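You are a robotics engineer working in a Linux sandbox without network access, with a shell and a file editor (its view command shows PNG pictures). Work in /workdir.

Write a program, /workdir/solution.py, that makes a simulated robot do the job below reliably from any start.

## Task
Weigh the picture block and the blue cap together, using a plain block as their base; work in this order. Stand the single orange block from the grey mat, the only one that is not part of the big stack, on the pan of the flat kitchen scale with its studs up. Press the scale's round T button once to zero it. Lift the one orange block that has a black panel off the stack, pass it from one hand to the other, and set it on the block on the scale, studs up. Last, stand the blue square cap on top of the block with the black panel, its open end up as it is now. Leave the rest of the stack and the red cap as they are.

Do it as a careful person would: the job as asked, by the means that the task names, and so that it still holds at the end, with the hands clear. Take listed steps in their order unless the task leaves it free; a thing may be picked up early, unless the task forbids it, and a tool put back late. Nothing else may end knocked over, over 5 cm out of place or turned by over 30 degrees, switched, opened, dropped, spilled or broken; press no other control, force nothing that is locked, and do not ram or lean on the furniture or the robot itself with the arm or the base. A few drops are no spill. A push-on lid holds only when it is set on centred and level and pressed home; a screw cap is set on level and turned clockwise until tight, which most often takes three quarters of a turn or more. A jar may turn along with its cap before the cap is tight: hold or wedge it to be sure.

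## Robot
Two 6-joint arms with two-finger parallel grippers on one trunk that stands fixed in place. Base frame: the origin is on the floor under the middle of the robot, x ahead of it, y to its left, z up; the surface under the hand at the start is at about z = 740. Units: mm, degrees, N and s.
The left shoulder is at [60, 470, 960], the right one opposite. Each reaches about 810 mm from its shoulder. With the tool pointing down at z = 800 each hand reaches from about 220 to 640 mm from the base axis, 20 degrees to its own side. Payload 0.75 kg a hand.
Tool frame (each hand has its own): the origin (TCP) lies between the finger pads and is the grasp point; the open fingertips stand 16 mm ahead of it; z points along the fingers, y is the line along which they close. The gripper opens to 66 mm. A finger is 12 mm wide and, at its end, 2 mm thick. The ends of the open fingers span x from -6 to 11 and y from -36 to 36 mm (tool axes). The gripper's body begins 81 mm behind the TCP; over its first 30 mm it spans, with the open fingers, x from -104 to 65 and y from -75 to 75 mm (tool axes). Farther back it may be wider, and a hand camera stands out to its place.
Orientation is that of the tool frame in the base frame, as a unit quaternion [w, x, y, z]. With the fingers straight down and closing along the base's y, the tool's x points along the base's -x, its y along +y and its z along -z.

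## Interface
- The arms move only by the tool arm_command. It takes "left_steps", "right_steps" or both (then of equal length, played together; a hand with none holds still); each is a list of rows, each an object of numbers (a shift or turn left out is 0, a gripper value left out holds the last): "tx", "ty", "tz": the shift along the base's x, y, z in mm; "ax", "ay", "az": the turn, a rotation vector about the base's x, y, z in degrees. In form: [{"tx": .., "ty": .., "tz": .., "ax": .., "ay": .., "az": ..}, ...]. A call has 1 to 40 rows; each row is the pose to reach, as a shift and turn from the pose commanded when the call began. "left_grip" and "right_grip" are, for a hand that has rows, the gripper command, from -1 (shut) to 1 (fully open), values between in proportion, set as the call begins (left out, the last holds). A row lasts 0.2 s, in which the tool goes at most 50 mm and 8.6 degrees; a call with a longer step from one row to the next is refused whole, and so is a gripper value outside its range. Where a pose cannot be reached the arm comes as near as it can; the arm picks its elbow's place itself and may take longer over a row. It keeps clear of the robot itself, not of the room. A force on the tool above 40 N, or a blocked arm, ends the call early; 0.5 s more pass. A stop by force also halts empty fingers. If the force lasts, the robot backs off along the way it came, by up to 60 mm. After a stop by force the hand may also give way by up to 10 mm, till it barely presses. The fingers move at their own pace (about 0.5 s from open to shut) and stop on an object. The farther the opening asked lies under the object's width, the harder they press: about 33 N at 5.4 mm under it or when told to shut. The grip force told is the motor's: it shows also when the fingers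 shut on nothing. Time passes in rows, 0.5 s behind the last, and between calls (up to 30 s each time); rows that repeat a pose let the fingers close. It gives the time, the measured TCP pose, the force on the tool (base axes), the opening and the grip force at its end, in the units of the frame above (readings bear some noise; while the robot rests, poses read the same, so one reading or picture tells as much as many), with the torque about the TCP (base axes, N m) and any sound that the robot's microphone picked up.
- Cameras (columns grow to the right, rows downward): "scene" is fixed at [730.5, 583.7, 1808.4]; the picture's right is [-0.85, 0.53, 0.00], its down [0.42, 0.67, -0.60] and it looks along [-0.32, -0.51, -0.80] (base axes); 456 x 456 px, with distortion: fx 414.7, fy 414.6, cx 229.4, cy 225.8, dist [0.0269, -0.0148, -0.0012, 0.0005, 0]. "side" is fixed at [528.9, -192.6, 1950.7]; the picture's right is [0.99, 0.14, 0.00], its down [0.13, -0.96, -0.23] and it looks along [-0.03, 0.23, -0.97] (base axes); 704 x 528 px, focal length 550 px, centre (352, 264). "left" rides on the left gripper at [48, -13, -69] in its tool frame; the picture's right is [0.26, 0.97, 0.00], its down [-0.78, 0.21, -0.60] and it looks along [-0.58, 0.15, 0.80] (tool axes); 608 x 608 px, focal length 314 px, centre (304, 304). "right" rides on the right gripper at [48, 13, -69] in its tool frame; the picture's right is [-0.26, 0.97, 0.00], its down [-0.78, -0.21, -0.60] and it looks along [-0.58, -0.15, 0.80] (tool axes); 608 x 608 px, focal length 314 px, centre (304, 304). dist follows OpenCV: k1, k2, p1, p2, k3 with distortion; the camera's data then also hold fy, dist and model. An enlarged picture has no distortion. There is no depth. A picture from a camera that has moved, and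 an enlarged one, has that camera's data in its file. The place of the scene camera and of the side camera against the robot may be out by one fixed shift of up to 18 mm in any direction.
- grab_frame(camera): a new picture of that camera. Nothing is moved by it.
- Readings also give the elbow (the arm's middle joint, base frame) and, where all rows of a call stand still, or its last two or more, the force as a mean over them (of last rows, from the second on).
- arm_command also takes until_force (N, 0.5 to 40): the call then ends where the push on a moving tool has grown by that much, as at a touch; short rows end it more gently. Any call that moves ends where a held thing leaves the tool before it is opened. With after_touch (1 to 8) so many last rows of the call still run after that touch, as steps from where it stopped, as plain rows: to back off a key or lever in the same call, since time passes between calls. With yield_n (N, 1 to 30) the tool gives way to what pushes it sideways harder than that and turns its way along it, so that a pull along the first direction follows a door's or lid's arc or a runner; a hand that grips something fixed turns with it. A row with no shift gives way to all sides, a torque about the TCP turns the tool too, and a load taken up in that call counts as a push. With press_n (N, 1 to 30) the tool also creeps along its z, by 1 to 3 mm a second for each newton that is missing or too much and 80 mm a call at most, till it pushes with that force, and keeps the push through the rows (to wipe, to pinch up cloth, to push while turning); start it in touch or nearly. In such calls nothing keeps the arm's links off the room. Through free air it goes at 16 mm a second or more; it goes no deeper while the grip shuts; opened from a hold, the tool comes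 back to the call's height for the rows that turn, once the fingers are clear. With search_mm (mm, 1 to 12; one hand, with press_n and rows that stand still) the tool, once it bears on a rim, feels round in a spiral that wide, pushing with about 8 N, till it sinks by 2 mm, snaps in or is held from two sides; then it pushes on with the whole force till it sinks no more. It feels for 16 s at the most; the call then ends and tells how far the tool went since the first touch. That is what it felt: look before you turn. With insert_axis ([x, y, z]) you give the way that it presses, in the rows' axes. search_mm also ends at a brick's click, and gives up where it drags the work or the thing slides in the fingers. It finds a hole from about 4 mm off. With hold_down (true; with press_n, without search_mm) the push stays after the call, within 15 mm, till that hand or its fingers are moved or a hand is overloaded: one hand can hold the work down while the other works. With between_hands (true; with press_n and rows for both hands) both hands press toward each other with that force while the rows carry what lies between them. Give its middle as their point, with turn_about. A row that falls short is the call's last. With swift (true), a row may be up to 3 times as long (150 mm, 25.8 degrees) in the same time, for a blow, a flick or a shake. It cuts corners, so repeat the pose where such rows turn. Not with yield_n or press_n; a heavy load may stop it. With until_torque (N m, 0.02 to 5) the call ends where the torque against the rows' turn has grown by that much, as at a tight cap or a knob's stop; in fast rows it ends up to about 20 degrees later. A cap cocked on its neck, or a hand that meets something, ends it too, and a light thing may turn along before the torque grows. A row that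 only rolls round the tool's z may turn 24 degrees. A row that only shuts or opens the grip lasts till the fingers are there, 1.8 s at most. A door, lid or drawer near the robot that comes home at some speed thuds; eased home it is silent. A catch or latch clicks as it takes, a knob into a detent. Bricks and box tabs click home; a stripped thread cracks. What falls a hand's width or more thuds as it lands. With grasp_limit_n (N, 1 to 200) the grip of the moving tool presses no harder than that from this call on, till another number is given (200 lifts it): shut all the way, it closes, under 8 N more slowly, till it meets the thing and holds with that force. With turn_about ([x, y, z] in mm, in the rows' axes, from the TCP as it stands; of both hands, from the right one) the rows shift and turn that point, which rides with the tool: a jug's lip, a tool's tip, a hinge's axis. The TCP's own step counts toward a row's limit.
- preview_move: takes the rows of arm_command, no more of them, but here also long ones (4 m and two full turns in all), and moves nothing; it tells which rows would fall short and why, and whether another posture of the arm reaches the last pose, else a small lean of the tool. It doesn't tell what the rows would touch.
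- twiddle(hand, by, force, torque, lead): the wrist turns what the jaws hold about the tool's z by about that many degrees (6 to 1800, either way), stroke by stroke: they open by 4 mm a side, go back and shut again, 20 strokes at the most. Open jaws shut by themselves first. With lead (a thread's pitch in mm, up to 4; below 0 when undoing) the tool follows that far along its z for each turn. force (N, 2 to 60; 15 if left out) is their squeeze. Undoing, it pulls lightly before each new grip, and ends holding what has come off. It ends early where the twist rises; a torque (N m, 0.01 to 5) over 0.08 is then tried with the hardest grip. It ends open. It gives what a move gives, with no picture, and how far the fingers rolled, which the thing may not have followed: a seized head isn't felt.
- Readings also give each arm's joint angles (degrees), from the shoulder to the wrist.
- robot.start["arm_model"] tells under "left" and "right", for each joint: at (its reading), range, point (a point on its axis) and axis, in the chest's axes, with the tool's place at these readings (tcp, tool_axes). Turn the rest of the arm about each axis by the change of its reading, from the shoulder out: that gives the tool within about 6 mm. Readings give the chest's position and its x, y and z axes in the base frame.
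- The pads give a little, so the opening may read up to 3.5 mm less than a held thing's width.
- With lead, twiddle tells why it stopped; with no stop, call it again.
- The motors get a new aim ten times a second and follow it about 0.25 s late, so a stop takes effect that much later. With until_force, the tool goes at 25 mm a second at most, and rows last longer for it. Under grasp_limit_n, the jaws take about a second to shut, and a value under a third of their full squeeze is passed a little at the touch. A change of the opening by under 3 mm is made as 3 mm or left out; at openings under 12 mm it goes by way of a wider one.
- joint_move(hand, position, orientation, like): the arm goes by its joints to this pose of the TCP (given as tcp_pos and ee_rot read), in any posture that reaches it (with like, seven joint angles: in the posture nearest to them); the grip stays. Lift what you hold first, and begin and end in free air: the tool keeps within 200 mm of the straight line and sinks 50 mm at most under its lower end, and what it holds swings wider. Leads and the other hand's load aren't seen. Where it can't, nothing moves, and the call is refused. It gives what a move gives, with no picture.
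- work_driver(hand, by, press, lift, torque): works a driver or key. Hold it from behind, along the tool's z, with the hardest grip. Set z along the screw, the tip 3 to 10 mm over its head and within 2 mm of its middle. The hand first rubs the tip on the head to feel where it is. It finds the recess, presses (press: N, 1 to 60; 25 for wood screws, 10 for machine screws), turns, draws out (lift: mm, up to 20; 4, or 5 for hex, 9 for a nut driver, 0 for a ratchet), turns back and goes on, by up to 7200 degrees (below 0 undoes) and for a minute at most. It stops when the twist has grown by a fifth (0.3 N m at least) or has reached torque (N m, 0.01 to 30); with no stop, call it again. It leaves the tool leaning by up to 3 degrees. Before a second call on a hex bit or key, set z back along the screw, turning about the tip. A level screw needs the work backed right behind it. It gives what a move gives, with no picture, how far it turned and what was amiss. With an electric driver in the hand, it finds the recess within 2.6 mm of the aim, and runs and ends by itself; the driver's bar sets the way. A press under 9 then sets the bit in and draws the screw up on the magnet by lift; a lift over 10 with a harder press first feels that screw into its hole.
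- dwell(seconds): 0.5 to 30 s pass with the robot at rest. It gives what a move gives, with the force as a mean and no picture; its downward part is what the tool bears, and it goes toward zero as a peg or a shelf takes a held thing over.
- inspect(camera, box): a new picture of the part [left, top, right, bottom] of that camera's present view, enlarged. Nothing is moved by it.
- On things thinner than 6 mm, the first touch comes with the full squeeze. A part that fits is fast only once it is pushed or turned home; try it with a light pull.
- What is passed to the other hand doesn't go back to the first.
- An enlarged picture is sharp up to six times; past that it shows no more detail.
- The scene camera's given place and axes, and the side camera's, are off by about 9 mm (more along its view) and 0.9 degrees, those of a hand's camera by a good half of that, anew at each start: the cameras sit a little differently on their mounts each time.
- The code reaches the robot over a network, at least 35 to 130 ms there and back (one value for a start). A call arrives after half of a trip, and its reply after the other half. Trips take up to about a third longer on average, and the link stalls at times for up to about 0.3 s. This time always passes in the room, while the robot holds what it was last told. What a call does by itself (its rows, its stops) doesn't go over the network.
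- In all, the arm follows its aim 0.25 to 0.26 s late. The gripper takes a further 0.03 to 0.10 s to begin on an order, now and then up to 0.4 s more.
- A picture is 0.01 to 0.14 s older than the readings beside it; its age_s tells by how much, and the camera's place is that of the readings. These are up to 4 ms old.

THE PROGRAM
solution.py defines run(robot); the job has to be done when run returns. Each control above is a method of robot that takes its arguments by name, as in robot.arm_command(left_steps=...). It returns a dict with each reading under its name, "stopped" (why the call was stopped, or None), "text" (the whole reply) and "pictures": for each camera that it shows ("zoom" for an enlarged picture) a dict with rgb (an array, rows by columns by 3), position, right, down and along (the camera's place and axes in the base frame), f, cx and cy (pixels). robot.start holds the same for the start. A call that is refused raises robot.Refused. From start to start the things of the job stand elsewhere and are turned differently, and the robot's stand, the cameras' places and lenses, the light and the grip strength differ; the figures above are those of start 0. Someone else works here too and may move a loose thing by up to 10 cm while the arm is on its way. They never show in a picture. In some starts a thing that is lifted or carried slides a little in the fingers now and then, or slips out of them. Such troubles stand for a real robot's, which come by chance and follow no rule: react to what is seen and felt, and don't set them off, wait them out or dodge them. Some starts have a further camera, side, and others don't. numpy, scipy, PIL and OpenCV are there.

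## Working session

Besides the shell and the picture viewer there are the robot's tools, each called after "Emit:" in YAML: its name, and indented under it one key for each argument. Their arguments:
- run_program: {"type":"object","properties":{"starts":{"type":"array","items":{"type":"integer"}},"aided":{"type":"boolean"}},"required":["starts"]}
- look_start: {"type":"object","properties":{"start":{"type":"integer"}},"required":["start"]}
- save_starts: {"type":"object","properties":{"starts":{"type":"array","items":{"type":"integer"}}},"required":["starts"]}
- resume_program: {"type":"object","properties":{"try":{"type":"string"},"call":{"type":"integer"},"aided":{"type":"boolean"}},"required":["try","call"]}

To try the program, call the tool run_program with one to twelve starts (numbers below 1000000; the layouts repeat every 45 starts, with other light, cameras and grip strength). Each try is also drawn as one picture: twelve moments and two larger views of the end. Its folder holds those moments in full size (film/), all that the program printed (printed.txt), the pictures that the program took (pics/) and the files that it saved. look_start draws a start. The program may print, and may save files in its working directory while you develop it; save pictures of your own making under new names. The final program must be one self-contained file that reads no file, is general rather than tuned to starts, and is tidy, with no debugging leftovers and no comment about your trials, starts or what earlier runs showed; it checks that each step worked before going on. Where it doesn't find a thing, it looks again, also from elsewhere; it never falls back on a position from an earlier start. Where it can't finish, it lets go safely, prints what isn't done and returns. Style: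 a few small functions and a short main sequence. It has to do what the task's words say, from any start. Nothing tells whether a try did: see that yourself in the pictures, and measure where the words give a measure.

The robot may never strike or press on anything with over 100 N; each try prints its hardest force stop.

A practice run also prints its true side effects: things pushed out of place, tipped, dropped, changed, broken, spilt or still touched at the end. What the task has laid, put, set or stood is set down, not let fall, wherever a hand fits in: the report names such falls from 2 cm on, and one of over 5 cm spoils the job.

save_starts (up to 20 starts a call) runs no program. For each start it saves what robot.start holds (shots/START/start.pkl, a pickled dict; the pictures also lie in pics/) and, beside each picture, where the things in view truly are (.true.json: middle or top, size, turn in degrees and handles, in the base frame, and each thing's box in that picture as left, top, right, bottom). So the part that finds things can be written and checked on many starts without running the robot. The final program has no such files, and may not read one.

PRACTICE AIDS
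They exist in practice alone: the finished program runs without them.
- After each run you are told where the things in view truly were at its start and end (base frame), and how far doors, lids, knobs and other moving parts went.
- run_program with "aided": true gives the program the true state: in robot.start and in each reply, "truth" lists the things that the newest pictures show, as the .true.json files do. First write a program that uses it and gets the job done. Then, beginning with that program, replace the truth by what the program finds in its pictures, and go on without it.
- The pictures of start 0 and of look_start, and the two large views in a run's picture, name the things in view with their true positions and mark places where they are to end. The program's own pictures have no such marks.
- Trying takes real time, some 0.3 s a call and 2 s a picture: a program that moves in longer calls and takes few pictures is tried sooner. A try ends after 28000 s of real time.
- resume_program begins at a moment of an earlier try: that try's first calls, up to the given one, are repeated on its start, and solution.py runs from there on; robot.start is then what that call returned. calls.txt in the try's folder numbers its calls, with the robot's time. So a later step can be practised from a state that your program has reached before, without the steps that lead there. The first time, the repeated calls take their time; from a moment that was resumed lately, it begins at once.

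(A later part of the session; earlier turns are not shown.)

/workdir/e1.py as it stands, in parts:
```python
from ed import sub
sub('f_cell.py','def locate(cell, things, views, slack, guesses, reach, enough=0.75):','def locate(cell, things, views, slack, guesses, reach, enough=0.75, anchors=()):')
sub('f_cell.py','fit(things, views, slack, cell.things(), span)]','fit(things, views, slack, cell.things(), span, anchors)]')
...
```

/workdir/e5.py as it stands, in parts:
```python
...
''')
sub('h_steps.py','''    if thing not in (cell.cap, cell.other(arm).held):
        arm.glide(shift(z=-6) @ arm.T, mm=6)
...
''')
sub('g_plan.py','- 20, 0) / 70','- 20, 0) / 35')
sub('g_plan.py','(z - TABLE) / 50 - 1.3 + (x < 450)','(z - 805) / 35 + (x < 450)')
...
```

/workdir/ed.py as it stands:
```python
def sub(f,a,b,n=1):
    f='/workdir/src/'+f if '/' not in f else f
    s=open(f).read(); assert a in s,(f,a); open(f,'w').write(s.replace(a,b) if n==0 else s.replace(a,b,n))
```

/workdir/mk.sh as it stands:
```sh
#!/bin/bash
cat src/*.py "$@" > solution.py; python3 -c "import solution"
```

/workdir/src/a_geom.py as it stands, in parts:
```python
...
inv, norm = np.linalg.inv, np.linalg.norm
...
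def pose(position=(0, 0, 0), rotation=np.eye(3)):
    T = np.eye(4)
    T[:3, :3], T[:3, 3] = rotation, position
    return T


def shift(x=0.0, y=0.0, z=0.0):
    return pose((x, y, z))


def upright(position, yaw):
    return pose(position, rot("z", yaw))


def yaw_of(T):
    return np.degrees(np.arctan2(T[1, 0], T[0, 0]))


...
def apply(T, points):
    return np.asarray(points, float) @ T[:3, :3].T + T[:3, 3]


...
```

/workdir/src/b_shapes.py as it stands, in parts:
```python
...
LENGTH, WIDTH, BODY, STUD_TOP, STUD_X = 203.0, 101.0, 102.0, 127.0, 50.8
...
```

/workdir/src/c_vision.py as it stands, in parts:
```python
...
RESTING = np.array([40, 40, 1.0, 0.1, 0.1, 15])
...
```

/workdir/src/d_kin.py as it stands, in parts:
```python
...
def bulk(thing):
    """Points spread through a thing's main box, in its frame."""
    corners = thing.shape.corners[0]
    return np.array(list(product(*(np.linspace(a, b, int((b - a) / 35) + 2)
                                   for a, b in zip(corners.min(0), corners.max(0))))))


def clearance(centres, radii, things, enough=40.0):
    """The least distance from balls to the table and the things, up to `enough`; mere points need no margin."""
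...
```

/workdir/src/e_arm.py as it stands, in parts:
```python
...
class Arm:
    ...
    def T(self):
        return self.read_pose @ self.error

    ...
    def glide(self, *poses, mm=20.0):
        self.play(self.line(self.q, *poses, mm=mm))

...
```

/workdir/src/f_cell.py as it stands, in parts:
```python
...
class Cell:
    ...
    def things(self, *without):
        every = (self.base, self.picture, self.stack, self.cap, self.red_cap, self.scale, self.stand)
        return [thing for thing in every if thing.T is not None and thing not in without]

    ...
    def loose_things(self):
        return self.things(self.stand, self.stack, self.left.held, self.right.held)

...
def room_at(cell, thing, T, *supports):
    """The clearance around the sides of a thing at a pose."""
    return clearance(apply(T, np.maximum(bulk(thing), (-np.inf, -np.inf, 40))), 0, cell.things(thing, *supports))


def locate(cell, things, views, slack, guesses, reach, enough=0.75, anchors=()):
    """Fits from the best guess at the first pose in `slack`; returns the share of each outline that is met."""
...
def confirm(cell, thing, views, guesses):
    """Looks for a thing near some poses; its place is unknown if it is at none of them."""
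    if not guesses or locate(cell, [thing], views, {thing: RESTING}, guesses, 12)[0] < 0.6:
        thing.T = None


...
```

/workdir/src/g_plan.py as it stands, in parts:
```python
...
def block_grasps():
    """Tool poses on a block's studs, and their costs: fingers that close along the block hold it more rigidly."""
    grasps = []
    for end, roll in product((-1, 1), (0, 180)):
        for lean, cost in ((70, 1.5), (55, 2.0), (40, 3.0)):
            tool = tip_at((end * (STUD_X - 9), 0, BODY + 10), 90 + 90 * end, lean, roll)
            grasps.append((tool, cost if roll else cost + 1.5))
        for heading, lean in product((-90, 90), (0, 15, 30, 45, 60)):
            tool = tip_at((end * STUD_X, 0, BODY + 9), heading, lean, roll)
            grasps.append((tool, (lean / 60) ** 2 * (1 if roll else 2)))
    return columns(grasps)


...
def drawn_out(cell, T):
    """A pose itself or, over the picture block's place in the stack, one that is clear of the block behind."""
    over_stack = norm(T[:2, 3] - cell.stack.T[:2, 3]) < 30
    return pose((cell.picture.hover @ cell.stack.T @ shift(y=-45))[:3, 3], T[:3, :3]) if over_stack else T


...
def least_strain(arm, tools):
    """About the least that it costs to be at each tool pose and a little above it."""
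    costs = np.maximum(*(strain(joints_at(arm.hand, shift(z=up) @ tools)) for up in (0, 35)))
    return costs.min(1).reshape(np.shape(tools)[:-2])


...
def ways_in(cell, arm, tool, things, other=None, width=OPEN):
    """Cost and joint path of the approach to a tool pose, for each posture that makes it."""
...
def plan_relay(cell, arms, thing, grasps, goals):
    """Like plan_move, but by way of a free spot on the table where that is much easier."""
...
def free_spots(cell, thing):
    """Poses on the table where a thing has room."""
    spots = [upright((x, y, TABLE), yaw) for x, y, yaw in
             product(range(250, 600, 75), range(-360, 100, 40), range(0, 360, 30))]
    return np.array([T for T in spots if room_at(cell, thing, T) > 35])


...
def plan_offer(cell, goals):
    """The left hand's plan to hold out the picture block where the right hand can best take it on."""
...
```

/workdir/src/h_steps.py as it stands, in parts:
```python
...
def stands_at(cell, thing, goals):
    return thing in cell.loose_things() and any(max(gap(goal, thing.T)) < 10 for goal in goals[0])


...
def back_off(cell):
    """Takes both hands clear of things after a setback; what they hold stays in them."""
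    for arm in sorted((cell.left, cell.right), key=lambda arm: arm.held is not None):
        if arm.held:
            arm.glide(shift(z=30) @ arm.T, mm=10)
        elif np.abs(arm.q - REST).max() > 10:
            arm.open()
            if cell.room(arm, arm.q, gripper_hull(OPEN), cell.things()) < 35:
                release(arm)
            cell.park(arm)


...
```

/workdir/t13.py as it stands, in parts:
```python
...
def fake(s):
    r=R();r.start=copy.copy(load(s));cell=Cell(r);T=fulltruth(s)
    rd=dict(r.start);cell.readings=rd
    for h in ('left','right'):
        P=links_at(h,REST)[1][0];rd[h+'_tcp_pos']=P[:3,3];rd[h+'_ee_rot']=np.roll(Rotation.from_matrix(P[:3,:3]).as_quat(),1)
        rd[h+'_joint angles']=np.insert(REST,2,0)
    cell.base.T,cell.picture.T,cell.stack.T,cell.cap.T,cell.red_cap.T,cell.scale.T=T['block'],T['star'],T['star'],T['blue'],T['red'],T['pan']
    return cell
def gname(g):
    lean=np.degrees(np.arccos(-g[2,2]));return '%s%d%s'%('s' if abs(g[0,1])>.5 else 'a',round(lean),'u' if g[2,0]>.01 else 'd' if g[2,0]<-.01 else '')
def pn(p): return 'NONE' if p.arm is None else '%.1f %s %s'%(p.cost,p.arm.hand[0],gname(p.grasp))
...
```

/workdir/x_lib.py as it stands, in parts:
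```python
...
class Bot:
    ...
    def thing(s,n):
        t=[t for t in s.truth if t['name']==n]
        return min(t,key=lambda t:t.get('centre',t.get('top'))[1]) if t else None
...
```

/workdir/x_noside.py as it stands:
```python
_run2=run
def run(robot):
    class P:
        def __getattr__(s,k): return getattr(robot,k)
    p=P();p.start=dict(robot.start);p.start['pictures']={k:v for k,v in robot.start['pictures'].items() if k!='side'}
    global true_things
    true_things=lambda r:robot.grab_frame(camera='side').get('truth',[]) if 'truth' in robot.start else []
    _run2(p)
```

Emit:
run_program:
  starts: [92,95,97,101,110,112,116,119]
  aided: true

```text
start 92: the program ran to its end; ended at 348 s after 280 calls; force stops 0; side effects: none; picture: runs/051_start92/film.png
truly, at the start (base frame, mm): block middle [617.0, -308.0, 803.0], turned 20.0 degrees; scale pan top [348.0, 149.0, 758.0], turned -90.0 degrees; scale tare button middle [244.0, 94.0, 759.0], slid to -0.0 (shut 0.0, open 2.0); star block middle [694.0, 283.0, 962.0], turned -93.0 degrees; cap marker middle [318.0, -177.0, 787.0], turned 103.0 degrees; cap marker middle [340.0, 369.0, 787.0], turned -90.0 degrees
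truly, at the end (base frame, mm): block middle [358.0, 148.0, 821.0], turned 31.0 degrees; scale tare button middle [244.0, 94.0, 759.0], slid to -0.0 (shut 0.0, open 2.0); star block middle [357.0, 148.0, 923.0], turned -150.0 degrees; cap marker middle [355.0, 151.0, 1034.0], turned 167.0 degrees
truly, parts that move: scale tare button slides from 0 (shut) to 2 (open) mm: -0 at the start, -0 to 2 on the way, -0 at the end

start 95: the program ran to its end; ended at 474 s after 375 calls; force stops 0; side effects: none; picture: runs/051_start95/film.png
truly, at the start (base frame, mm): block middle [622.0, -276.0, 803.0], turned -11.0 degrees; scale pan top [398.0, 89.0, 758.0], turned -90.0 degrees; scale tare button middle [294.0, 34.0, 759.0], slid to -0.0 (shut 0.0, open 2.0); star block middle [744.0, 233.0, 962.0], turned -93.0 degrees; cap marker middle [383.0, -117.0, 787.0], turned 92.0 degrees; cap marker middle [390.0, 309.0, 787.0], turned -90.0 degrees
truly, at the end (base frame, mm): block middle [406.0, 88.0, 821.0], turned 20.0 degrees; scale tare button middle [294.0, 34.0, 759.0], slid to -0.0 (shut 0.0, open 2.0); star block middle [407.0, 87.0, 923.0], turned -160.0 degrees; cap marker middle [405.0, 91.0, 1034.0], turned 171.0 degrees
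truly, parts that move: scale tare button slides from 0 (shut) to 2 (open) mm: -0 at the start, -0 to 2 on the way, -0 at the end

start 97: the program ran to its end; ended at 290 s after 150 calls; force stops 0; side effects: none; picture: runs/051_start97/film.png
truly, at the start (base frame, mm): block middle [585.0, -233.0, 803.0], turned 63.0 degrees; scale pan top [398.0, 194.0, 758.0], turned -90.0 degrees; scale tare button middle [294.0, 139.0, 759.0], slid to -0.0 (shut 0.0, open 2.0); star block middle [744.0, 283.0, 962.0], turned -93.0 degrees; cap marker middle [274.0, 20.0, 787.0], turned -160.0 degrees
truly, at the end (base frame, mm): block middle [408.0, 196.0, 821.0], turned 170.0 degrees; scale tare button middle [294.0, 139.0, 759.0], slid to -0.0 (shut 0.0, open 2.0); star block middle [535.0, -153.0, 803.0], turned -153.0 degrees; cap marker middle [274.0, 20.0, 787.0], turned -160.0 degrees
truly, parts that move: scale tare button slides from 0 (shut) to 2 (open) mm: -0 at the start, -0 to 2 on the way, -0 at the end
Setback: the picture block slipped out of the left hand
Setback: there is no way to carry the picture block
Setback: the picture block slipped out of the left hand
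Setback: no hand can get at the picture block
Setback: no hand can get at the picture block
CRASH ck, true_brief(cell.robot))
    ~~~~^^^^^^^^^^^^^^^^^^^^^^^^^^^^^^^^^^^^^^^^^^^^
  File "solution.py", line 1640, in note
    if 'slipped' not in _seen[-1] and _seen.count(_seen[-1])>=3: raise Enough()
                                                                 ^^^^^^^^^^^^^^
<run_path>.Enough

start 101: the program ran to its end; ended at 370 s after 293 calls; force stops 0; side effects: none; picture: runs/051_start101/film.png
truly, at the start (base frame, mm): block middle [554.0, -173.0, 803.0], turned -9.0 degrees; scale pan top [348.0, 214.0, 758.0], turned -90.0 degrees; scale tare button middle [244.0, 159.0, 759.0], slid to -0.0 (shut 0.0, open 2.0); star block middle [694.0, 283.0, 962.0], turned -93.0 degrees; cap marker middle [372.0, -134.0, 787.0], turned 63.0 degrees
truly, at the end (base frame, mm): block middle [371.0, 218.0, 821.0], turned 0.0 degrees; scale tare button middle [244.0, 159.0, 759.0], slid to -0.0 (shut 0.0, open 2.0); star block middle [370.0, 216.0, 923.0], turned 179.0 degrees; cap marker middle [364.0, 216.0, 1034.0], turned 88.0 degrees
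truly, parts that move: scale tare button slides from 0 (shut) to 2 (open) mm: -0 at the start, -0 to 2 on the way, -0 at the end

start 110: the program ran to its end; ended at 342 s after 281 calls; force stops 0; side effects: none; picture: runs/051_start110/film.png
truly, at the start (base frame, mm): block middle [643.0, -383.0, 803.0], turned 50.0 degrees; scale pan top [398.0, 95.0, 758.0], turned -90.0 degrees; scale tare button middle [294.0, 40.0, 759.0], slid to -0.0 (shut 0.0, open 2.0); star block middle [744.0, 233.0, 962.0], turned -93.0 degrees; cap marker middle [326.0, -148.0, 787.0], turned -4.0 degrees; cap marker middle [390.0, 315.0, 787.0], turned -90.0 degrees
truly, at the end (base frame, mm): block middle [410.0, 96.0, 821.0], turned 18.0 degrees; scale tare button middle [294.0, 40.0, 759.0], slid to -0.0 (shut 0.0, open 2.0); star block middle [407.0, 97.0, 923.0], turned -161.0 degrees; cap marker middle [403.0, 102.0, 1034.0], turned 64.0 degrees
truly, parts that move: scale tare button slides from 0 (shut) to 2 (open) mm: -0 at the start, -0 to 2 on the way, -0 at the end
Setback: there is no way to carry the picture block
Setback: there is no room for the picture block
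Setback: there is no room for the picture block

start 112: the program ran to its end; ended at 373 s after 314 calls; force stops 0; side effects: none; picture: runs/051_start112/film.png
truly, at the start (base frame, mm): block middle [590.0, -271.0, 803.0], turned -139.0 degrees; scale pan top [348.0, 102.0, 758.0], turned -90.0 degrees; scale tare button middle [244.0, 47.0, 759.0], slid to -0.0 (shut 0.0, open 2.0); star block middle [694.0, 233.0, 962.0], turned -93.0 degrees; cap marker middle [324.0, -207.0, 787.0], turned -10.0 degrees; cap marker middle [340.0, 322.0, 787.0], turned -90.0 degrees
truly, at the end (base frame, mm): block middle [356.0, 103.0, 821.0], turned -160.0 degrees; scale tare button middle [244.0, 47.0, 759.0], slid to -0.0 (shut 0.0, open 2.0); star block middle [354.0, 102.0, 923.0], turned -160.0 degrees; cap marker middle [350.0, 103.0, 1034.0], turned -26.0 degrees
truly, parts that move: scale tare button slides from 0 (shut) to 2 (open) mm: -0 at the start, -0 to 2 on the way, -0 at the end

start 116: the program ran to its end; ended at 323 s after 268 calls; force stops 0; side effects: none; picture: runs/051_start116/film.png
truly, at the start (base frame, mm): block middle [590.0, -377.0, 803.0], turned -51.0 degrees; scale pan top [398.0, -43.0, 758.0], turned -90.0 degrees; scale tare button middle [294.0, -98.0, 759.0], slid to -0.0 (shut 0.0, open 2.0); star block middle [744.0, 233.0, 962.0], turned -93.0 degrees; cap marker middle [266.0, -353.0, 787.0], turned -47.0 degrees
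truly, at the end (base frame, mm): block middle [403.0, -45.0, 821.0], turned 10.0 degrees; scale tare button middle [294.0, -98.0, 759.0], slid to -0.0 (shut 0.0, open 2.0); star block middle [400.0, -43.0, 923.0], turned -170.0 degrees; cap marker middle [398.0, -46.0, 1034.0], turned -93.0 degrees
truly, parts that move: scale tare button slides from 0 (shut) to 2 (open) mm: -0 at the start, -0 to 2 on the way, -0 at the end
Setback: the blue cap is not where it was

start 119: the program ran to its end; ended at 372 s after 290 calls; force stops 0; side effects: none; picture: runs/051_start119/film.png
truly, at the start (base frame, mm): block middle [560.0, -320.0, 803.0], turned -8.0 degrees; scale pan top [398.0, 108.0, 758.0], turned -90.0 degrees; scale tare button middle [294.0, 53.0, 759.0], slid to -0.0 (shut 0.0, open 2.0); star block middle [744.0, 283.0, 962.0], turned -93.0 degrees; cap marker middle [419.0, -91.0, 787.0], turned 90.0 degrees; cap marker middle [390.0, 328.0, 787.0], turned -90.0 degrees
truly, at the end (base frame, mm): block middle [410.0, 108.0, 821.0], turned 20.0 degrees; scale tare button middle [294.0, 53.0, 759.0], slid to -0.0 (shut 0.0, open 2.0); star block middle [410.0, 105.0, 923.0], turned -160.0 degrees; cap marker middle [407.0, 108.0, 1034.0], turned 80.0 degrees
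truly, parts that move: scale tare button slides from 0 (shut) to 2 (open) mm: -0 at the start, -0 to 2 on the way, -0 at the end
```

```bash
cd /workdir; for s in 97 110; do echo == $s; grep -v "^ \|^$\|Traceback\|^During\|locate\|recheck\|travel" runs/051_start$s/log.txt | cut -c1-220 | sed -n '/STEP passing/,$p' | head -42; done
```

```text
== 97
112.2 STEP passing the picture block on to the plain block
112.2 plan picture block 8.38 left [-26.1   7.6 102.6  86.3  22.4  85.5] [ 470. -190.  805.] False
119.3 sight #19 picture block 0.93 99 [ 0.5 11.9 -6.3 -0.4 -0.5  1. ]
124.3 sight #20 picture block 0.93 99 [ 1.7  3.2  2.3 -0.9  0.3 -0. ]
132.0 gripped 52.80 26.40 [-0.4 -0.1 -4.2 -0.1 -0.1  0.2] [ 0.1  0.4 -4.6 -0.  -0.   0. ]
135.5 carry 2.77 [-22.9  24.8  76.   62.   21.1 113.6] [-51.9  49.1  65.7  82.6 -22.2 107.6] 0.55 z [231 229 129  68  56  54  62]
144.2 lost picture block [702.2  72.6 806. ] 0.00 52.80 stopped in row 39 (left hand): the held thing left the tool; the commanded pose is now the measured one
144.2 SETBACK the picture block slipped out of the left hand ((block (408.00 196.00 821.00) 170.00 0) (star block (703.00 85.00 803.00) -100.00 0) (cap marker (274.00 20.00 787.00) -160.00 0) (block (743.00 283.00 860.00
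151.9 map #21 plain block ((0.98 151) (0.97 126) (0.82 85) (1.00 64) (0.96 149)) ([409.2 200.6 758.1] [706.1  88.9 739.7] [278.4  27.4 739.4] [390.  418.4 739.6] [381.2 198.2 740.9])
151.9 STEP passing the picture block on to the plain block
151.9 plan picture block 11.08 left [-44.1  30.8  83.9  62.9  31.8  99.2] [ 470. -110.  805.] False
166.1 sight #22 picture block 0.96 99 [ 1.7  9.8 -5.2 -0.5 -0.   0.7]
169.8 sight #23 picture block 0.94 99 [ 2.7  3.1  2.3 -0.9  0.7  0.2]
178.4 gripped 52.10 26.30 [ 1.5  0.3 -1.9 -0.6 -0.7  0.5] [ 1.4  0.4 -1.9 -0.6 -0.6  0.7]
182.1 carry 3.42 [-40.1  48.8  55.5  49.2  34.3 118.4] [-47.2  37.2  78.2 116.  -25.3  79.1] 0.62 z [ 67  84 111 125 122 104  73]
185.4 watch #24 picture block (0.99) [-18.9  10.1  -8.9   4.6  10.1   0.1] 1.62
185.4 truth picture block (692.00 24.00 905.00) -112.00 tilt 2 | est [694.9  29.2 905.4] -21.90 1.62
185.4 SETBACK there is no way to carry the picture block ((block (408.00 196.00 821.00) 170.00 0) (star block (692.00 24.00 905.00) -112.00 2) (cap marker (274.00 20.00 787.00) -160.00 0) (block (743.00 283.00 860.00) -9
187.5 STEP passing the picture block on to the plain block
187.5 carry 2.97 [-41.8  44.6  57.6  53.6  22.1 121.2] [-52.   49.2  63.2  95.4 -21.3  94.3] 1.01 z [129 131 133 126 110  85  64]
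187.5 watch #25 picture block (1.00) [-1.1  0.6  0.7  0.2  0.7 -0.1] 2.48
187.5 truth picture block (690.00 23.00 933.00) -113.00 tilt 2 | est [693.5  27.7 933.5] -22.43 2.48
187.5 carry 2.88 [-41.8  44.6  57.6  53.6  22.1 121.2] [-52.   49.3  63.8  91.6 -21.2  98.1] 0.97 z [130 131 130 123 107  84  65]
193.4 lost picture block [ 551.7 -157.1  829.8] 0.00 52.10 stopped (left hand): the held thing left the tool; the commanded pose is now the measured one
193.4 SETBACK the picture block slipped out of the left hand ((block (408.00 196.00 821.00) 170.00 0) (star block (535.00 -153.00 803.00) -153.00 0) (cap marker (274.00 20.00 787.00) -160.00 0) (scale (380.00 194.00 749.
199.6 STEP passing the picture block on to the plain block
199.6 plan picture block inf None None None False
199.6 SETBACK no hand can get at the picture block ((block (408.00 196.00 821.00) 170.00 0) (star block (535.00 -153.00 803.00) -153.00 0) (cap marker (274.00 20.00 787.00) -160.00 0))
199.6 STEP passing the picture block on to the plain block
199.6 plan picture block inf None None None False
199.6 SETBACK no hand can get at the picture block ((block (408.00 196.00 821.00) 170.00 0) (star block (535.00 -153.00 803.00) -153.00 0) (cap marker (274.00 20.00 787.00) -160.00 0))
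199.6 STEP passing the picture block on to the plain block
199.6 plan picture block inf None None None False
199.6 SETBACK no hand can get at the picture block ((block (408.00 196.00 821.00) 170.00 0) (star block (535.00 -153.00 803.00) -153.00 0) (cap marker (274.00 20.00 787.00) -160.00 0))
<run_path>.Setback: no hand can get at the picture block
<run_path>.Enough
199.6 cpu 247.34
== 110
118.1 STEP passing the picture block on to the plain block
118.1 plan picture block 10.39 left [-30.3  12.6  80.8  36.2  41.  134. ] [ 540. -110.  805.] False
152.2 sight #21 picture block 0.99 99 [-15.9   5.9   3.4   3.1  -1.2  -3.9]
155.6 sight #22 picture block 0.82 99 [ 2.   0.7  2.4  0.6  0.2 -0.1]
166.1 gripped 53.20 22.80 [ 0.3 -0.7 -4.1 -0.  -0.4 -0.1] [ 0.3 -1.2 -4.1 -0.1 -0.7 -0. ]
168.5 carry 5.55 [-26.3  36.3  49.2  28.2  47.7 139.7] [-58.8  53.6  48.   43.6  36.2 119.3] 36.13 z [221 229 191 153 115  77]
168.5 watch #23 picture block (0.99) [-23.7   3.1  -5.2   1.7  12.6   0.5] 13.74
168.5 truth picture block (735.00 232.00 1016.00) -92.00 tilt 14 | est [ 723.4  245.5 1018.4] -1.14 13.74
168.5 SETBACK there is no way to carry the picture block ((block (410.00 96.00 821.00) 18.00 0) (star block (735.00 232.00 1016.00) -92.00 14) (cap marker (326.00 -148.00 787.00) -4.00 0) (block (747.00 336.00 962.00) -9
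170.0 STEP passing the picture block on to the plain block
170.0 SETBACK there is no room for the picture block ((block (410.00 96.00 821.00) 18.00 0) (star block (734.00 230.00 1046.00) -92.00 14) (cap marker (326.00 -148.00 787.00) -4.00 0) (block (747.00 336.00 962.00) -93.00
175.4 STEP passing the picture block on to the plain block
175.4 SETBACK there is no room for the picture block ((block (410.00 96.00 821.00) 18.00 0) (star block (736.00 229.00 1075.00) -92.00 15) (cap marker (326.00 -148.00 787.00) -4.00 0) (block (747.00 336.00 962.00) -93.00
180.3 STEP passing the picture block on to the plain block
180.3 carry 10.66 [-26.3  46.7  11.3  21.2  70.9 152.5] [-60.3  35.2  81.7 102.6  14.3  64.7] 13.98 z [312 229 228 228 228 199]
180.3 watch #24 picture block (0.89) [-0.2 -0.2 -0.8  0.5  2.2  0.3] 14.28
180.3 truth picture block (732.00 232.00 1110.00) -92.00 tilt 14 | est [ 720.6  245.2 1113.3] -1.45 14.28
180.3 carry 13.32 [-26.3  46.7  11.3  21.2  70.9 152.5] [-60.2  34.6  84.4 118.9  15.6  48.2] 13.64 z [311 228 228 228 228 199]
202.5 watch #25 picture block (0.91) [-21.1  -4.9 -10.8   2.6   5.   -0. ] 6.15
202.5 truth picture block (459.00 -123.00 888.00) -135.00 tilt 7 | est [ 455.1 -115.6  891.9] -44.22 6.15
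206.0 watch #26 picture block (0.92) [ 1.1  2.3 -0.1  0.4  0.1  0.5] 0.64
206.0 truth picture block (475.00 -116.00 909.00) -136.00 tilt 1 | est [ 470.4 -108.5  912.8] -44.76 0.64
206.0 plan picture block 4.04 right [ 29.5  -4.3 102.9  18.6  38.9 -25.5] [401.7 103.6 860.6] False
209.4 sight #27 picture block 0.96 99 [ 0.   6.   0.5  2.1 -1.3  0.5]
212.9 sight #28 picture block 0.94 99 [-1.1  0.4  2.4 -0.1  0.  -0.1]
221.9 gripped 52.50 22.90 [ 0.6  0.2 -1.8  0.3 -0.3 -0.4] [ 1.4 -1.5 -2.6  0.2 -0.3 -0.5]
230.4 carry 2.17 [ 32.1  14.9  99.9  20.6  24.5 -28. ] [ 65.2  35.7  49.3 -33.2  66.6  52.3] 24.49 z [104 163 190 190 190]
230.4 watch #29 picture block (1.00) [-3.3  2.3 -3.7 -0.5  0.3 -0.1] 0.64
230.4 truth picture block (472.00 -114.00 907.00) -136.00 tilt 2 | est [ 467.5 -105.7  909.1] -44.87 0.64
230.4 carry 2.09 [ 32.1  14.9  99.9  20.6  24.5 -28. ] [ 65.   34.3  52.  -33.4  65.3  52.8] 24.49 z [105 162 190 190 190]
241.0 witness 1.23 [ 19.2  16.5 145.4 -86.   91.3 -18.1]
244.3 watch #31 picture block (0.98 0.96 0.91) [-13.    2.7   2.3   1.3   1.2   1.5] 0.90
244.3 truth picture block (400.00 99.00 987.00) -161.00 tilt 1 | est [392.6 106.2 989. ] -69.31 0.90
249.2 watch #33 picture block (0.92 0.97 0.93) [-1.   0.7 -0.7  0.4  0.4 -0.2] 0.40
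249.2 truth picture block (411.00 94.00 961.00) -162.00 tilt 1 | est [402.3 101.7 962. ] -71.18 0.40
251.9 down [-1.1  1.   1.7  0.6 -0.3  0.4] (3.10 9.30 7.80)
251.9 watch #35 picture block (0.99 0.94 0.90) [-2.1  0.8 -0.4 -0.4  0.6  0.2] 0.33
251.9 truth picture block (407.00 97.00 924.00) -161.00 tilt 1 | est [398.8 105.3 925.4] -70.30 0.33
257.4 watch #37 picture block (0.96 0.94 0.87) [ 0.4  0.3  0.4 -0.  -0.  -0.3] 0.02
257.4 truth picture block (407.00 97.00 923.00) -161.00 tilt 0 | est [398.5 105.1 924.4] -70.34 0.02
264.5 watch #38 picture block (0.98 0.93 0.97) [-0.5  0.5 -0.1 -0.  -0.  -0. ] 0.03
264.5 truth picture block (407.00 97.00 923.00) -161.00 tilt 0 | est [398.  105.6 924.3] -70.39 0.03
```

```bash
cd /workdir && cat > e6.py <<'EOF'
from ed import sub
sub('g_plan.py','''    over_stack = norm(T[:2, 3] - cell.stack.T[:2, 3]) < 30
    return pose((cell.picture.hover @ cell.stack.T @ shift(y=-45))[:3, 3], T[:3, :3]) if over_stack else T
''','''    over_stack = norm(T[:2, 3] - cell.stack.T[:2, 3]) < 40
    return cell.picture.hover @ cell.stack.T @ shift(y=-45) if over_stack else T
''')
sub('g_plan.py','((70, 1.5), (55, 2.0), (40, 3.0))','((70, 1.5), (55, 2.8), (40, 4.5))')
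sub('h_steps.py','''        if arm.held:
            arm.glide(shift(z=30) @ arm.T, mm=10)
        elif''','''        if arm.held:
            if clearance(apply(arm.held.T, bulk(arm.held)), 0, cell.things(arm.held)) < 25:
                arm.glide(shift(z=30) @ arm.T, mm=10)
        elif''')
EOF
python3 e6.py; cat > t23.py <<'EOF'
from t13 import *
c=fake(7)
c.base.T=upright((409,200,758),80);c.picture.T=upright((538,-149,740),-63)
G=c.base.T@shift(z=BODY);GG=np.array([G,G@upright((0,0,0),180)])
g,k=block_grasps();e=k+least_strain(c.left,c.picture.T@g)
for i in np.argsort(e)[:5]:
    w=ways_in(c,c.left,c.picture.T@g[i],c.things(c.picture,c.stack))
    print(gname(g[i]),e[i],[(round(a,1),p[0],p[-1]) for a,p in w])
spots=free_spots(c,c.picture);ease=(k+least_strain(c.left,spots[:,None]@g)).min(1);b=np.argsort(ease)[:60]
print(ease[b],[(spots[i][:2,3],round(yaw_of(spots[i]))) for i in b[:10]],stands_at(c,c.picture,(spots[b],0)))
t0=time.time();p=plan_offer(c,GG);print(pn(p),time.time()-t0)
t0=time.time();p=plan_relay(c,[c.right],c.picture,(g,k),(spots[b],2*ease[b]));print(pn(p),time.time()-t0,p.arm and (p.goal[:3,3],yaw_of(p.goal)))
e=k+least_strain(c.right,c.picture.T@g)
for i in np.argsort(e)[:5]:
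    w=ways_in(c,c.right,c.picture.T@g[i],c.things(c.picture,c.stack))
    print(gname(g[i]),e[i],[(round(a,1),p[0],p[-1]) for a,p in w])
EOF
python3 t23.py
```

```text
a70u 2.880926095908587 []
a70d 4.444203661606773 [(np.float64(1.8), array([ -44.3,   33. ,   94.7, -132.1,   24. ,  141.3]), array([ -47.6,   56.5,   62.6, -119.6,   16.7,  126.1])), (np.float64(1.8), array([-44.3,  33. ,  94.7,  47.9, -24. , -38.7]), array([-47.6,  56.5,  62.6,  60.4, -16.7, -53.9]))]
a55u 4.4626502277500215 [(np.float64(2.1), array([ -45.6,   31.9,   81.9,  -49.5,   18.8, -121.9]), array([ -48.2,   57. ,   52.8,  -37.7,   20.1, -135.4])), (np.float64(2.1), array([-45.6,  31.9,  81.9, 130.5, -18.8,  58.1]), array([-48.2,  57. ,  52.8, 142.3, -20.1,  44.6]))]
a55d 6.148999344806097 [(np.float64(2.0), array([-45.8,  32.2,  79.8, -45.5,  19.9,  53.8]), array([-48.3,  57.6,  50. , -34.1,  21.8,  40.7])), (np.float64(2.0), array([ -45.8,   32.2,   79.8,  134.5,  -19.9, -126.2]), array([ -48.3,   57.6,   50. ,  145.9,  -21.8, -139.3]))]
s0 1088000000.002313 []
[0.7 0.7 0.8 0.8 0.8 0.8 1.  1.  1.  1.  1.  1.  1.  1.  1.1 1.1 1.1 1.1 1.2 1.2 1.2 1.2 1.2 1.2 1.2 1.2 1.2 1.2 1.2 1.2 1.2 1.2 1.2 1.2 1.2 1.2 1.3 1.3 1.3
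 1.3 1.3 1.3 1.4 1.4 1.4 1.4 1.4 1.4 1.4 1.4 1.6 1.6 1.6 1.6 1.6 1.6 1.7 1.7 1.8 1.8] [(array([475.,   0.]), 180), (array([475.,   0.]), 0), (array([400., -80.]), -120), (array([400., -80.]), 60), (array([ 325., -120.]), 180), (array([ 325., -120.]), 0), (array([475., -40.]), 0), (array([475., -40.]), 180), (array([475., -40.]), 60), (array([475., -40.]), -120)] False
9.2 l a70d 1.1536619663238525
3.3 r s15d 0.041773319244384766 (array([ 325., -120.,  740.]), np.float64(0.0))
s15d 0.678777384335053 [(np.float64(0.7), array([29.1, 28. , 63. , -0.6, 74. ,  2.2]), array([29. , 39.2, 69.2, -0.6, 56.7,  2.3]))]
s30u 0.785963483838776 [(np.float64(0.6), array([  43.4,   14.9,   90.1,  -11.2,   46.5, -157.9]), array([  41.6,   32.7,   86.1,  -13.5,   32.7, -155.9])), (np.float64(2.7), array([ 43.4,  14.9,  90.1, 168.8, -46.5,  22.1]), array([ 41.6,  32.7,  86.1, 166.5, -32.7,  24.1]))]
s15d 0.8327276656644435 [(np.float64(0.9), array([40.7, 31.4, 57.2, -3.6, 76.8, 14. ]), array([40. , 42.1, 63.9, -3.9, 59.5, 14.5]))]
s30d 0.8400836405533538 [(np.float64(0.5), array([29.5, 13. , 92. , -1.8, 45. ,  3.4]), array([29.2, 31.1, 88.1, -2.2, 30.9,  3.8]))]
s30d 0.859302169689315 [(np.float64(0.5), array([ 43.1,  16.1,  87.5, -10.8,  47.9,  21.3]), array([ 41.4,  33.6,  83.5, -12.7,  34.3,  23.1])), (np.float64(3.2), array([  43.1,   16.1,   87.5,  169.2,  -47.9, -158.7]), array([  41.4,   33.6,   83.5,  167.3,  -34.3, -156.9]))]
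```

```bash
cd /workdir && grep -v "^ \|^$\|Traceback\|^During" runs/051_start97/log.txt | cut -c1-220 | sed -n '/^193.4 lost/,$p' | head -32; grep -n "File \"solution" runs/051_start97/log.txt | head; ls runs/051_start97/ov* | tail -3
```

```text
193.4 lost picture block [ 551.7 -157.1  829.8] 0.00 52.10 stopped (left hand): the held thing left the tool; the commanded pose is now the measured one
193.4 SETBACK the picture block slipped out of the left hand ((block (408.00 196.00 821.00) 170.00 0) (star block (535.00 -153.00 803.00) -153.00 0) (cap marker (274.00 20.00 787.00) -160.00 0) (scale (380.00 194.00 749.
194.7 travel left (35 35 35 35) 35
199.6 locate plain block (0.99)
199.6 recheck plain block [-0.1 -0.3 -0.2  0.   0.   0. ]
199.6 locate picture block (0.00 0.00 0.62 0.00 0.00 0.62)
199.6 recheck picture block [ 45.2 246.1 159.    0.1  -0.    6.6]
199.6 locate blue cap (0.83)
199.6 recheck blue cap [ 3.1  5.  -0.1 -0.  -0.   2.5]
199.6 locate red cap (1.00)
199.6 recheck red cap [-0.4 -0.  -0.   0.   0.   0.7]
199.6 locate scale (0.96)
199.6 recheck scale [ 0.4  0.6  0.3 -0.   0.   0.2]
199.6 STEP passing the picture block on to the plain block
199.6 plan picture block inf None None None False
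199.6 SETBACK no hand can get at the picture block ((block (408.00 196.00 821.00) 170.00 0) (star block (535.00 -153.00 803.00) -153.00 0) (cap marker (274.00 20.00 787.00) -160.00 0))
199.6 locate plain block (0.98)
199.6 recheck plain block [-0.  -0.2 -0.2  0.   0.   0. ]
199.6 locate picture block (0.62 0.00 0.62 0.62 0.00 0.62)
199.6 recheck picture block [ 0.  0. -0.  0. -0. -0.]
199.6 locate blue cap (0.81)
199.6 recheck blue cap [-0.1 -0.1 -0.1 -0.  -0.   0.3]
199.6 locate red cap (1.00)
199.6 recheck red cap [-0.4 -0.  -0.   0.   0.   0.7]
199.6 locate scale (0.94)
199.6 recheck scale [ 0.5  0.5  0.3 -0.   0.   0.2]
199.6 STEP passing the picture block on to the plain block
199.6 plan picture block inf None None None False
199.6 SETBACK no hand can get at the picture block ((block (408.00 196.00 821.00) 170.00 0) (star block (535.00 -153.00 803.00) -153.00 0) (cap marker (274.00 20.00 787.00) -160.00 0))
199.6 locate plain block (0.98)
199.6 recheck plain block [-0.  -0.3 -0.2  0.   0.  -0. ]
199.6 locate picture block (0.64 0.00 0.62 0.62 0.00 0.62)
171:  File "solution.py", line 1585, in run
174:  File "solution.py", line 1533, in stand_picture
177:  File "solution.py", line 1511, in pass_picture
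180:  File "solution.py", line 1451, in bring_near
183:  File "solution.py", line 1428, in move
186:  File "solution.py", line 1319, in take
189:  File "solution.py", line 1306, in reach
196:  File "solution.py", line 1631, in run
199:  File "solution.py", line 1587, in run
202:  File "solution.py", line 1640, in note
runs/051_start97/ov023.jpg
runs/051_start97/ov024.jpg
runs/051_start97/ov025.jpg
```

```bash
cd /workdir && cat > e7.py <<'EOF'
from ed import sub
sub('f_cell.py','''    """Looks for a thing near some poses; its place is unknown if it is at none of them."""
    if not guesses or locate(cell, [thing], views, {thing: RESTING}, guesses, 12)[0] < 0.6:
        thing.T = None
''','''    """Looks for a thing near some poses; its place is unknown if it is at none of them, or inside the stack."""
    seen = guesses and locate(cell, [thing], views, {thing: RESTING}, guesses, 12)[0] > 0.6
    if not seen or room_at(cell, thing, thing.T, *cell.loose_things()) < -12:
        thing.T = None
''')
EOF
python3 e7.py; ./mk.sh x_dev.py x_noside.py
```

```text
(no output)
```

Emit:
run_program:
  starts: [97,110,100,103,106,109,114,118]
  aided: true

```text
start 97: the program ran to its end; ended at 356 s after 296 calls; force stops 0; side effects: none; picture: runs/052_start97/film.png
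truly, at the start (base frame, mm): block middle [585.0, -233.0, 803.0], turned 63.0 degrees; scale pan top [398.0, 194.0, 758.0], turned -90.0 degrees; scale tare button middle [294.0, 139.0, 759.0], slid to -0.0 (shut 0.0, open 2.0); star block middle [744.0, 283.0, 962.0], turned -93.0 degrees; cap marker middle [274.0, 20.0, 787.0], turned -160.0 degrees
truly, at the end (base frame, mm): block middle [407.0, 196.0, 821.0], turned 171.0 degrees; scale tare button middle [294.0, 139.0, 759.0], slid to -0.0 (shut 0.0, open 2.0); star block middle [404.0, 196.0, 923.0], turned 171.0 degrees; cap marker middle [403.0, 197.0, 1034.0], turned 172.0 degrees
truly, parts that move: scale tare button slides from 0 (shut) to 2 (open) mm: -0 at the start, -0 to 2 on the way, -0 at the end
Setback: the plain block slipped out of the right hand

start 110: the program ran to its end; ended at 374 s after 328 calls; force stops 0; side effects: none; picture: runs/052_start110/film.png
truly, at the start (base frame, mm): block middle [643.0, -383.0, 803.0], turned 50.0 degrees; scale pan top [398.0, 95.0, 758.0], turned -90.0 degrees; scale tare button middle [294.0, 40.0, 759.0], slid to -0.0 (shut 0.0, open 2.0); star block middle [744.0, 233.0, 962.0], turned -93.0 degrees; cap marker middle [326.0, -148.0, 787.0], turned -4.0 degrees; cap marker middle [390.0, 315.0, 787.0], turned -90.0 degrees
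truly, at the end (base frame, mm): block middle [408.0, 92.0, 821.0], turned 20.0 degrees; scale tare button middle [294.0, 40.0, 759.0], slid to -0.0 (shut 0.0, open 2.0); star block middle [407.0, 91.0, 923.0], turned -160.0 degrees; cap marker middle [407.0, 91.0, 1034.0], turned 64.0 degrees
truly, parts that move: scale tare button slides from 0 (shut) to 2 (open) mm: -0 at the start, -0 to 2 on the way, -0 at the end

start 100: the program ran to its end; ended at 302 s after 181 calls; force stops 0; side effects: star blockf2 tipped; star blockf2 was dropped, not set down; picture: runs/052_start100/film.png
truly, at the start (base frame, mm): block middle [502.0, -263.0, 803.0], turned 166.0 degrees; scale pan top [348.0, 147.0, 758.0], turned -90.0 degrees; scale tare button middle [244.0, 92.0, 759.0], slid to -0.0 (shut 0.0, open 2.0); star block middle [694.0, 333.0, 962.0], turned -93.0 degrees; cap marker middle [337.0, -74.0, 787.0], turned 160.0 degrees
truly, at the end (base frame, mm): block middle [360.0, 147.0, 821.0], turned -150.0 degrees; scale tare button middle [244.0, 92.0, 759.0], slid to -0.0 (shut 0.0, open 2.0); star block middle [694.0, -27.0, 790.0], turned 107.0 degrees; cap marker middle [337.0, -74.0, 787.0], turned 160.0 degrees; block middle [697.0, 437.0, 962.0], turned -93.0 degrees; block middle [693.0, 331.0, 860.0], turned -92.0 degrees; block middle [700.0, 437.0, 860.0], turned -93.0 degrees; block middle [702.0, 541.0, 962.0], turned -94.0 degrees; block middle [898.0, 322.0, 860.0], turned -92.0 degrees; block middle [904.0, 427.0, 860.0], turned -93.0 degrees; block middle [708.0, 643.0, 962.0], turned -93.0 degrees; block middle [907.0, 529.0, 962.0], turned -93.0 degrees; block middle [708.0, 642.0, 860.0], turned -93.0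 degrees; block middle [908.0, 530.0, 860.0], turned -93.0 degrees; block middle [913.0, 632.0, 962.0], turned -93.0 degrees; cap marker middle [340.0, 367.0, 787.0], turned -90.0 degrees
truly, parts that move: scale tare button slides from 0 (shut) to 2 (open) mm: -0 at the start, -0 to 2 on the way, -0 at the end
Setback: the picture block slipped out of the left hand
Setback: the fingers missed the picture block
Setback: the fingers missed the picture block
CRASH ck, true_brief(cell.robot))
    ~~~~^^^^^^^^^^^^^^^^^^^^^^^^^^^^^^^^^^^^^^^^^^^^
  File "solution.py", line 1642, in note
    if 'slipped' not in _seen[-1] and _seen.count(_seen[-1])>=3: raise Enough()
                                                                 ^^^^^^^^^^^^^^
<run_path>.Enough

start 103: the program ran to its end; ended at 441 s after 320 calls; force stops 0; side effects: none; picture: runs/052_start103/film.png
truly, at the start (base frame, mm): block middle [624.0, -221.0, 803.0], turned 109.0 degrees; scale pan top [398.0, 178.0, 758.0], turned -90.0 degrees; scale tare button middle [294.0, 123.0, 759.0], slid to -0.0 (shut 0.0, open 2.0); star block middle [744.0, 233.0, 962.0], turned -93.0 degrees; cap marker middle [388.0, -22.0, 787.0], turned -20.0 degrees
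truly, at the end (base frame, mm): block middle [397.0, 192.0, 821.0], turned 160.0 degrees; scale tare button middle [294.0, 123.0, 759.0], slid to -0.0 (shut 0.0, open 2.0); star block middle [399.0, 193.0, 923.0], turned 161.0 degrees; cap marker middle [397.0, 196.0, 1034.0], turned -78.0 degrees
truly, parts that move: scale tare button slides from 0 (shut) to 2 (open) mm: -0 at the start, -0 to 0.8 on the way, -0 at the end
Setback: the plain block does not sit down
Setback: the picture block slipped out of the left hand

start 106: the program ran to its end; ended at 359 s after 274 calls; force stops 0; side effects: none; picture: runs/052_start106/film.png
truly, at the start (base frame, mm): block middle [670.0, -261.0, 803.0], turned -14.0 degrees; scale pan top [348.0, 185.0, 758.0], turned -90.0 degrees; scale tare button middle [244.0, 130.0, 759.0], slid to -0.0 (shut 0.0, open 2.0); star block middle [694.0, 233.0, 962.0], turned -93.0 degrees; cap marker middle [247.0, -31.0, 787.0], turned -95.0 degrees
truly, at the end (base frame, mm): block middle [351.0, 188.0, 821.0], turned 40.0 degrees; scale tare button middle [244.0, 130.0, 759.0], slid to -0.0 (shut 0.0, open 2.0); star block middle [351.0, 185.0, 923.0], turned -140.0 degrees; cap marker middle [349.0, 185.0, 1034.0], turned -95.0 degrees
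truly, parts that move: scale tare button slides from 0 (shut) to 2 (open) mm: -0 at the start, -0 to 2 on the way, -0 at the end
Setback: the blue cap is not where it was

start 109: the program ran to its end; ended at 348 s after 287 calls; force stops 0; side effects: none; picture: runs/052_start109/film.png
truly, at the start (base frame, mm): block middle [628.0, -187.0, 803.0], turned -22.0 degrees; scale pan top [357.0, 150.0, 758.0], turned -90.0 degrees; scale tare button middle [253.0, 95.0, 759.0], slid to -0.0 (shut 0.0, open 2.0); star block middle [744.0, 383.0, 962.0], turned -93.0 degrees; cap marker middle [314.0, -216.0, 787.0], turned 175.0 degrees
truly, at the end (base frame, mm): block middle [368.0, 152.0, 821.0], turned 30.0 degrees; scale tare button middle [253.0, 95.0, 759.0], slid to -0.0 (shut 0.0, open 2.0); star block middle [368.0, 148.0, 923.0], turned -150.0 degrees; cap marker middle [367.0, 148.0, 1034.0], turned -104.0 degrees
truly, parts that move: scale tare button slides from 0 (shut) to 2 (open) mm: -0 at the start, -0 to 2 on the way, -0 at the end

start 114: the program ran to its end; ended at 394 s after 255 calls; force stops 0; side effects: none; picture: runs/052_start114/film.png
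truly, at the start (base frame, mm): block middle [641.0, -268.0, 803.0], turned 84.0 degrees; scale pan top [398.0, 88.0, 758.0], turned -90.0 degrees; scale tare button middle [294.0, 33.0, 759.0], slid to -0.0 (shut 0.0, open 2.0); star block middle [744.0, 233.0, 962.0], turned -93.0 degrees; cap marker middle [282.0, -115.0, 787.0], turned -92.0 degrees; cap marker middle [390.0, 308.0, 787.0], turned -90.0 degrees
truly, at the end (base frame, mm): block middle [410.0, 90.0, 821.0], turned -171.0 degrees; scale tare button middle [294.0, 33.0, 759.0], slid to -0.0 (shut 0.0, open 2.0); star block middle [410.0, 91.0, 923.0], turned -171.0 degrees; cap marker middle [409.0, 93.0, 1034.0], turned -114.0 degrees
truly, parts that move: scale tare button slides from 0 (shut) to 2 (open) mm: -0 at the start, -0 to 2 on the way, -0 at the end
Setback: the blue cap is not where it was

start 118: the program ran to its end; ended at 340 s after 281 calls; force stops 0; side effects: none; picture: runs/052_start118/film.png
truly, at the start (base frame, mm): block middle [652.0, -217.0, 803.0], turned -23.0 degrees; scale pan top [355.0, 150.0, 758.0], turned -90.0 degrees; scale tare button middle [251.0, 95.0, 759.0], slid to -0.0 (shut 0.0, open 2.0); star block middle [744.0, 383.0, 962.0], turned -93.0 degrees; cap marker middle [260.0, -171.0, 787.0], turned 162.0 degrees
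truly, at the end (base frame, mm): block middle [368.0, 147.0, 821.0], turned 29.0 degrees; scale pan top [355.0, 150.0, 758.0], turned -90.0 degrees; scale tare button middle [251.0, 95.0, 759.0], slid to -0.0 (shut 0.0, open 2.0); star block middle [369.0, 144.0, 923.0], turned -150.0 degrees; cap marker middle [366.0, 147.0, 1034.0], turned 166.0 degrees
truly, parts that move: scale tare button slides from 0 (shut) to 2 (open) mm: -0 at the start, -0 to 2 on the way, -0 at the end
```

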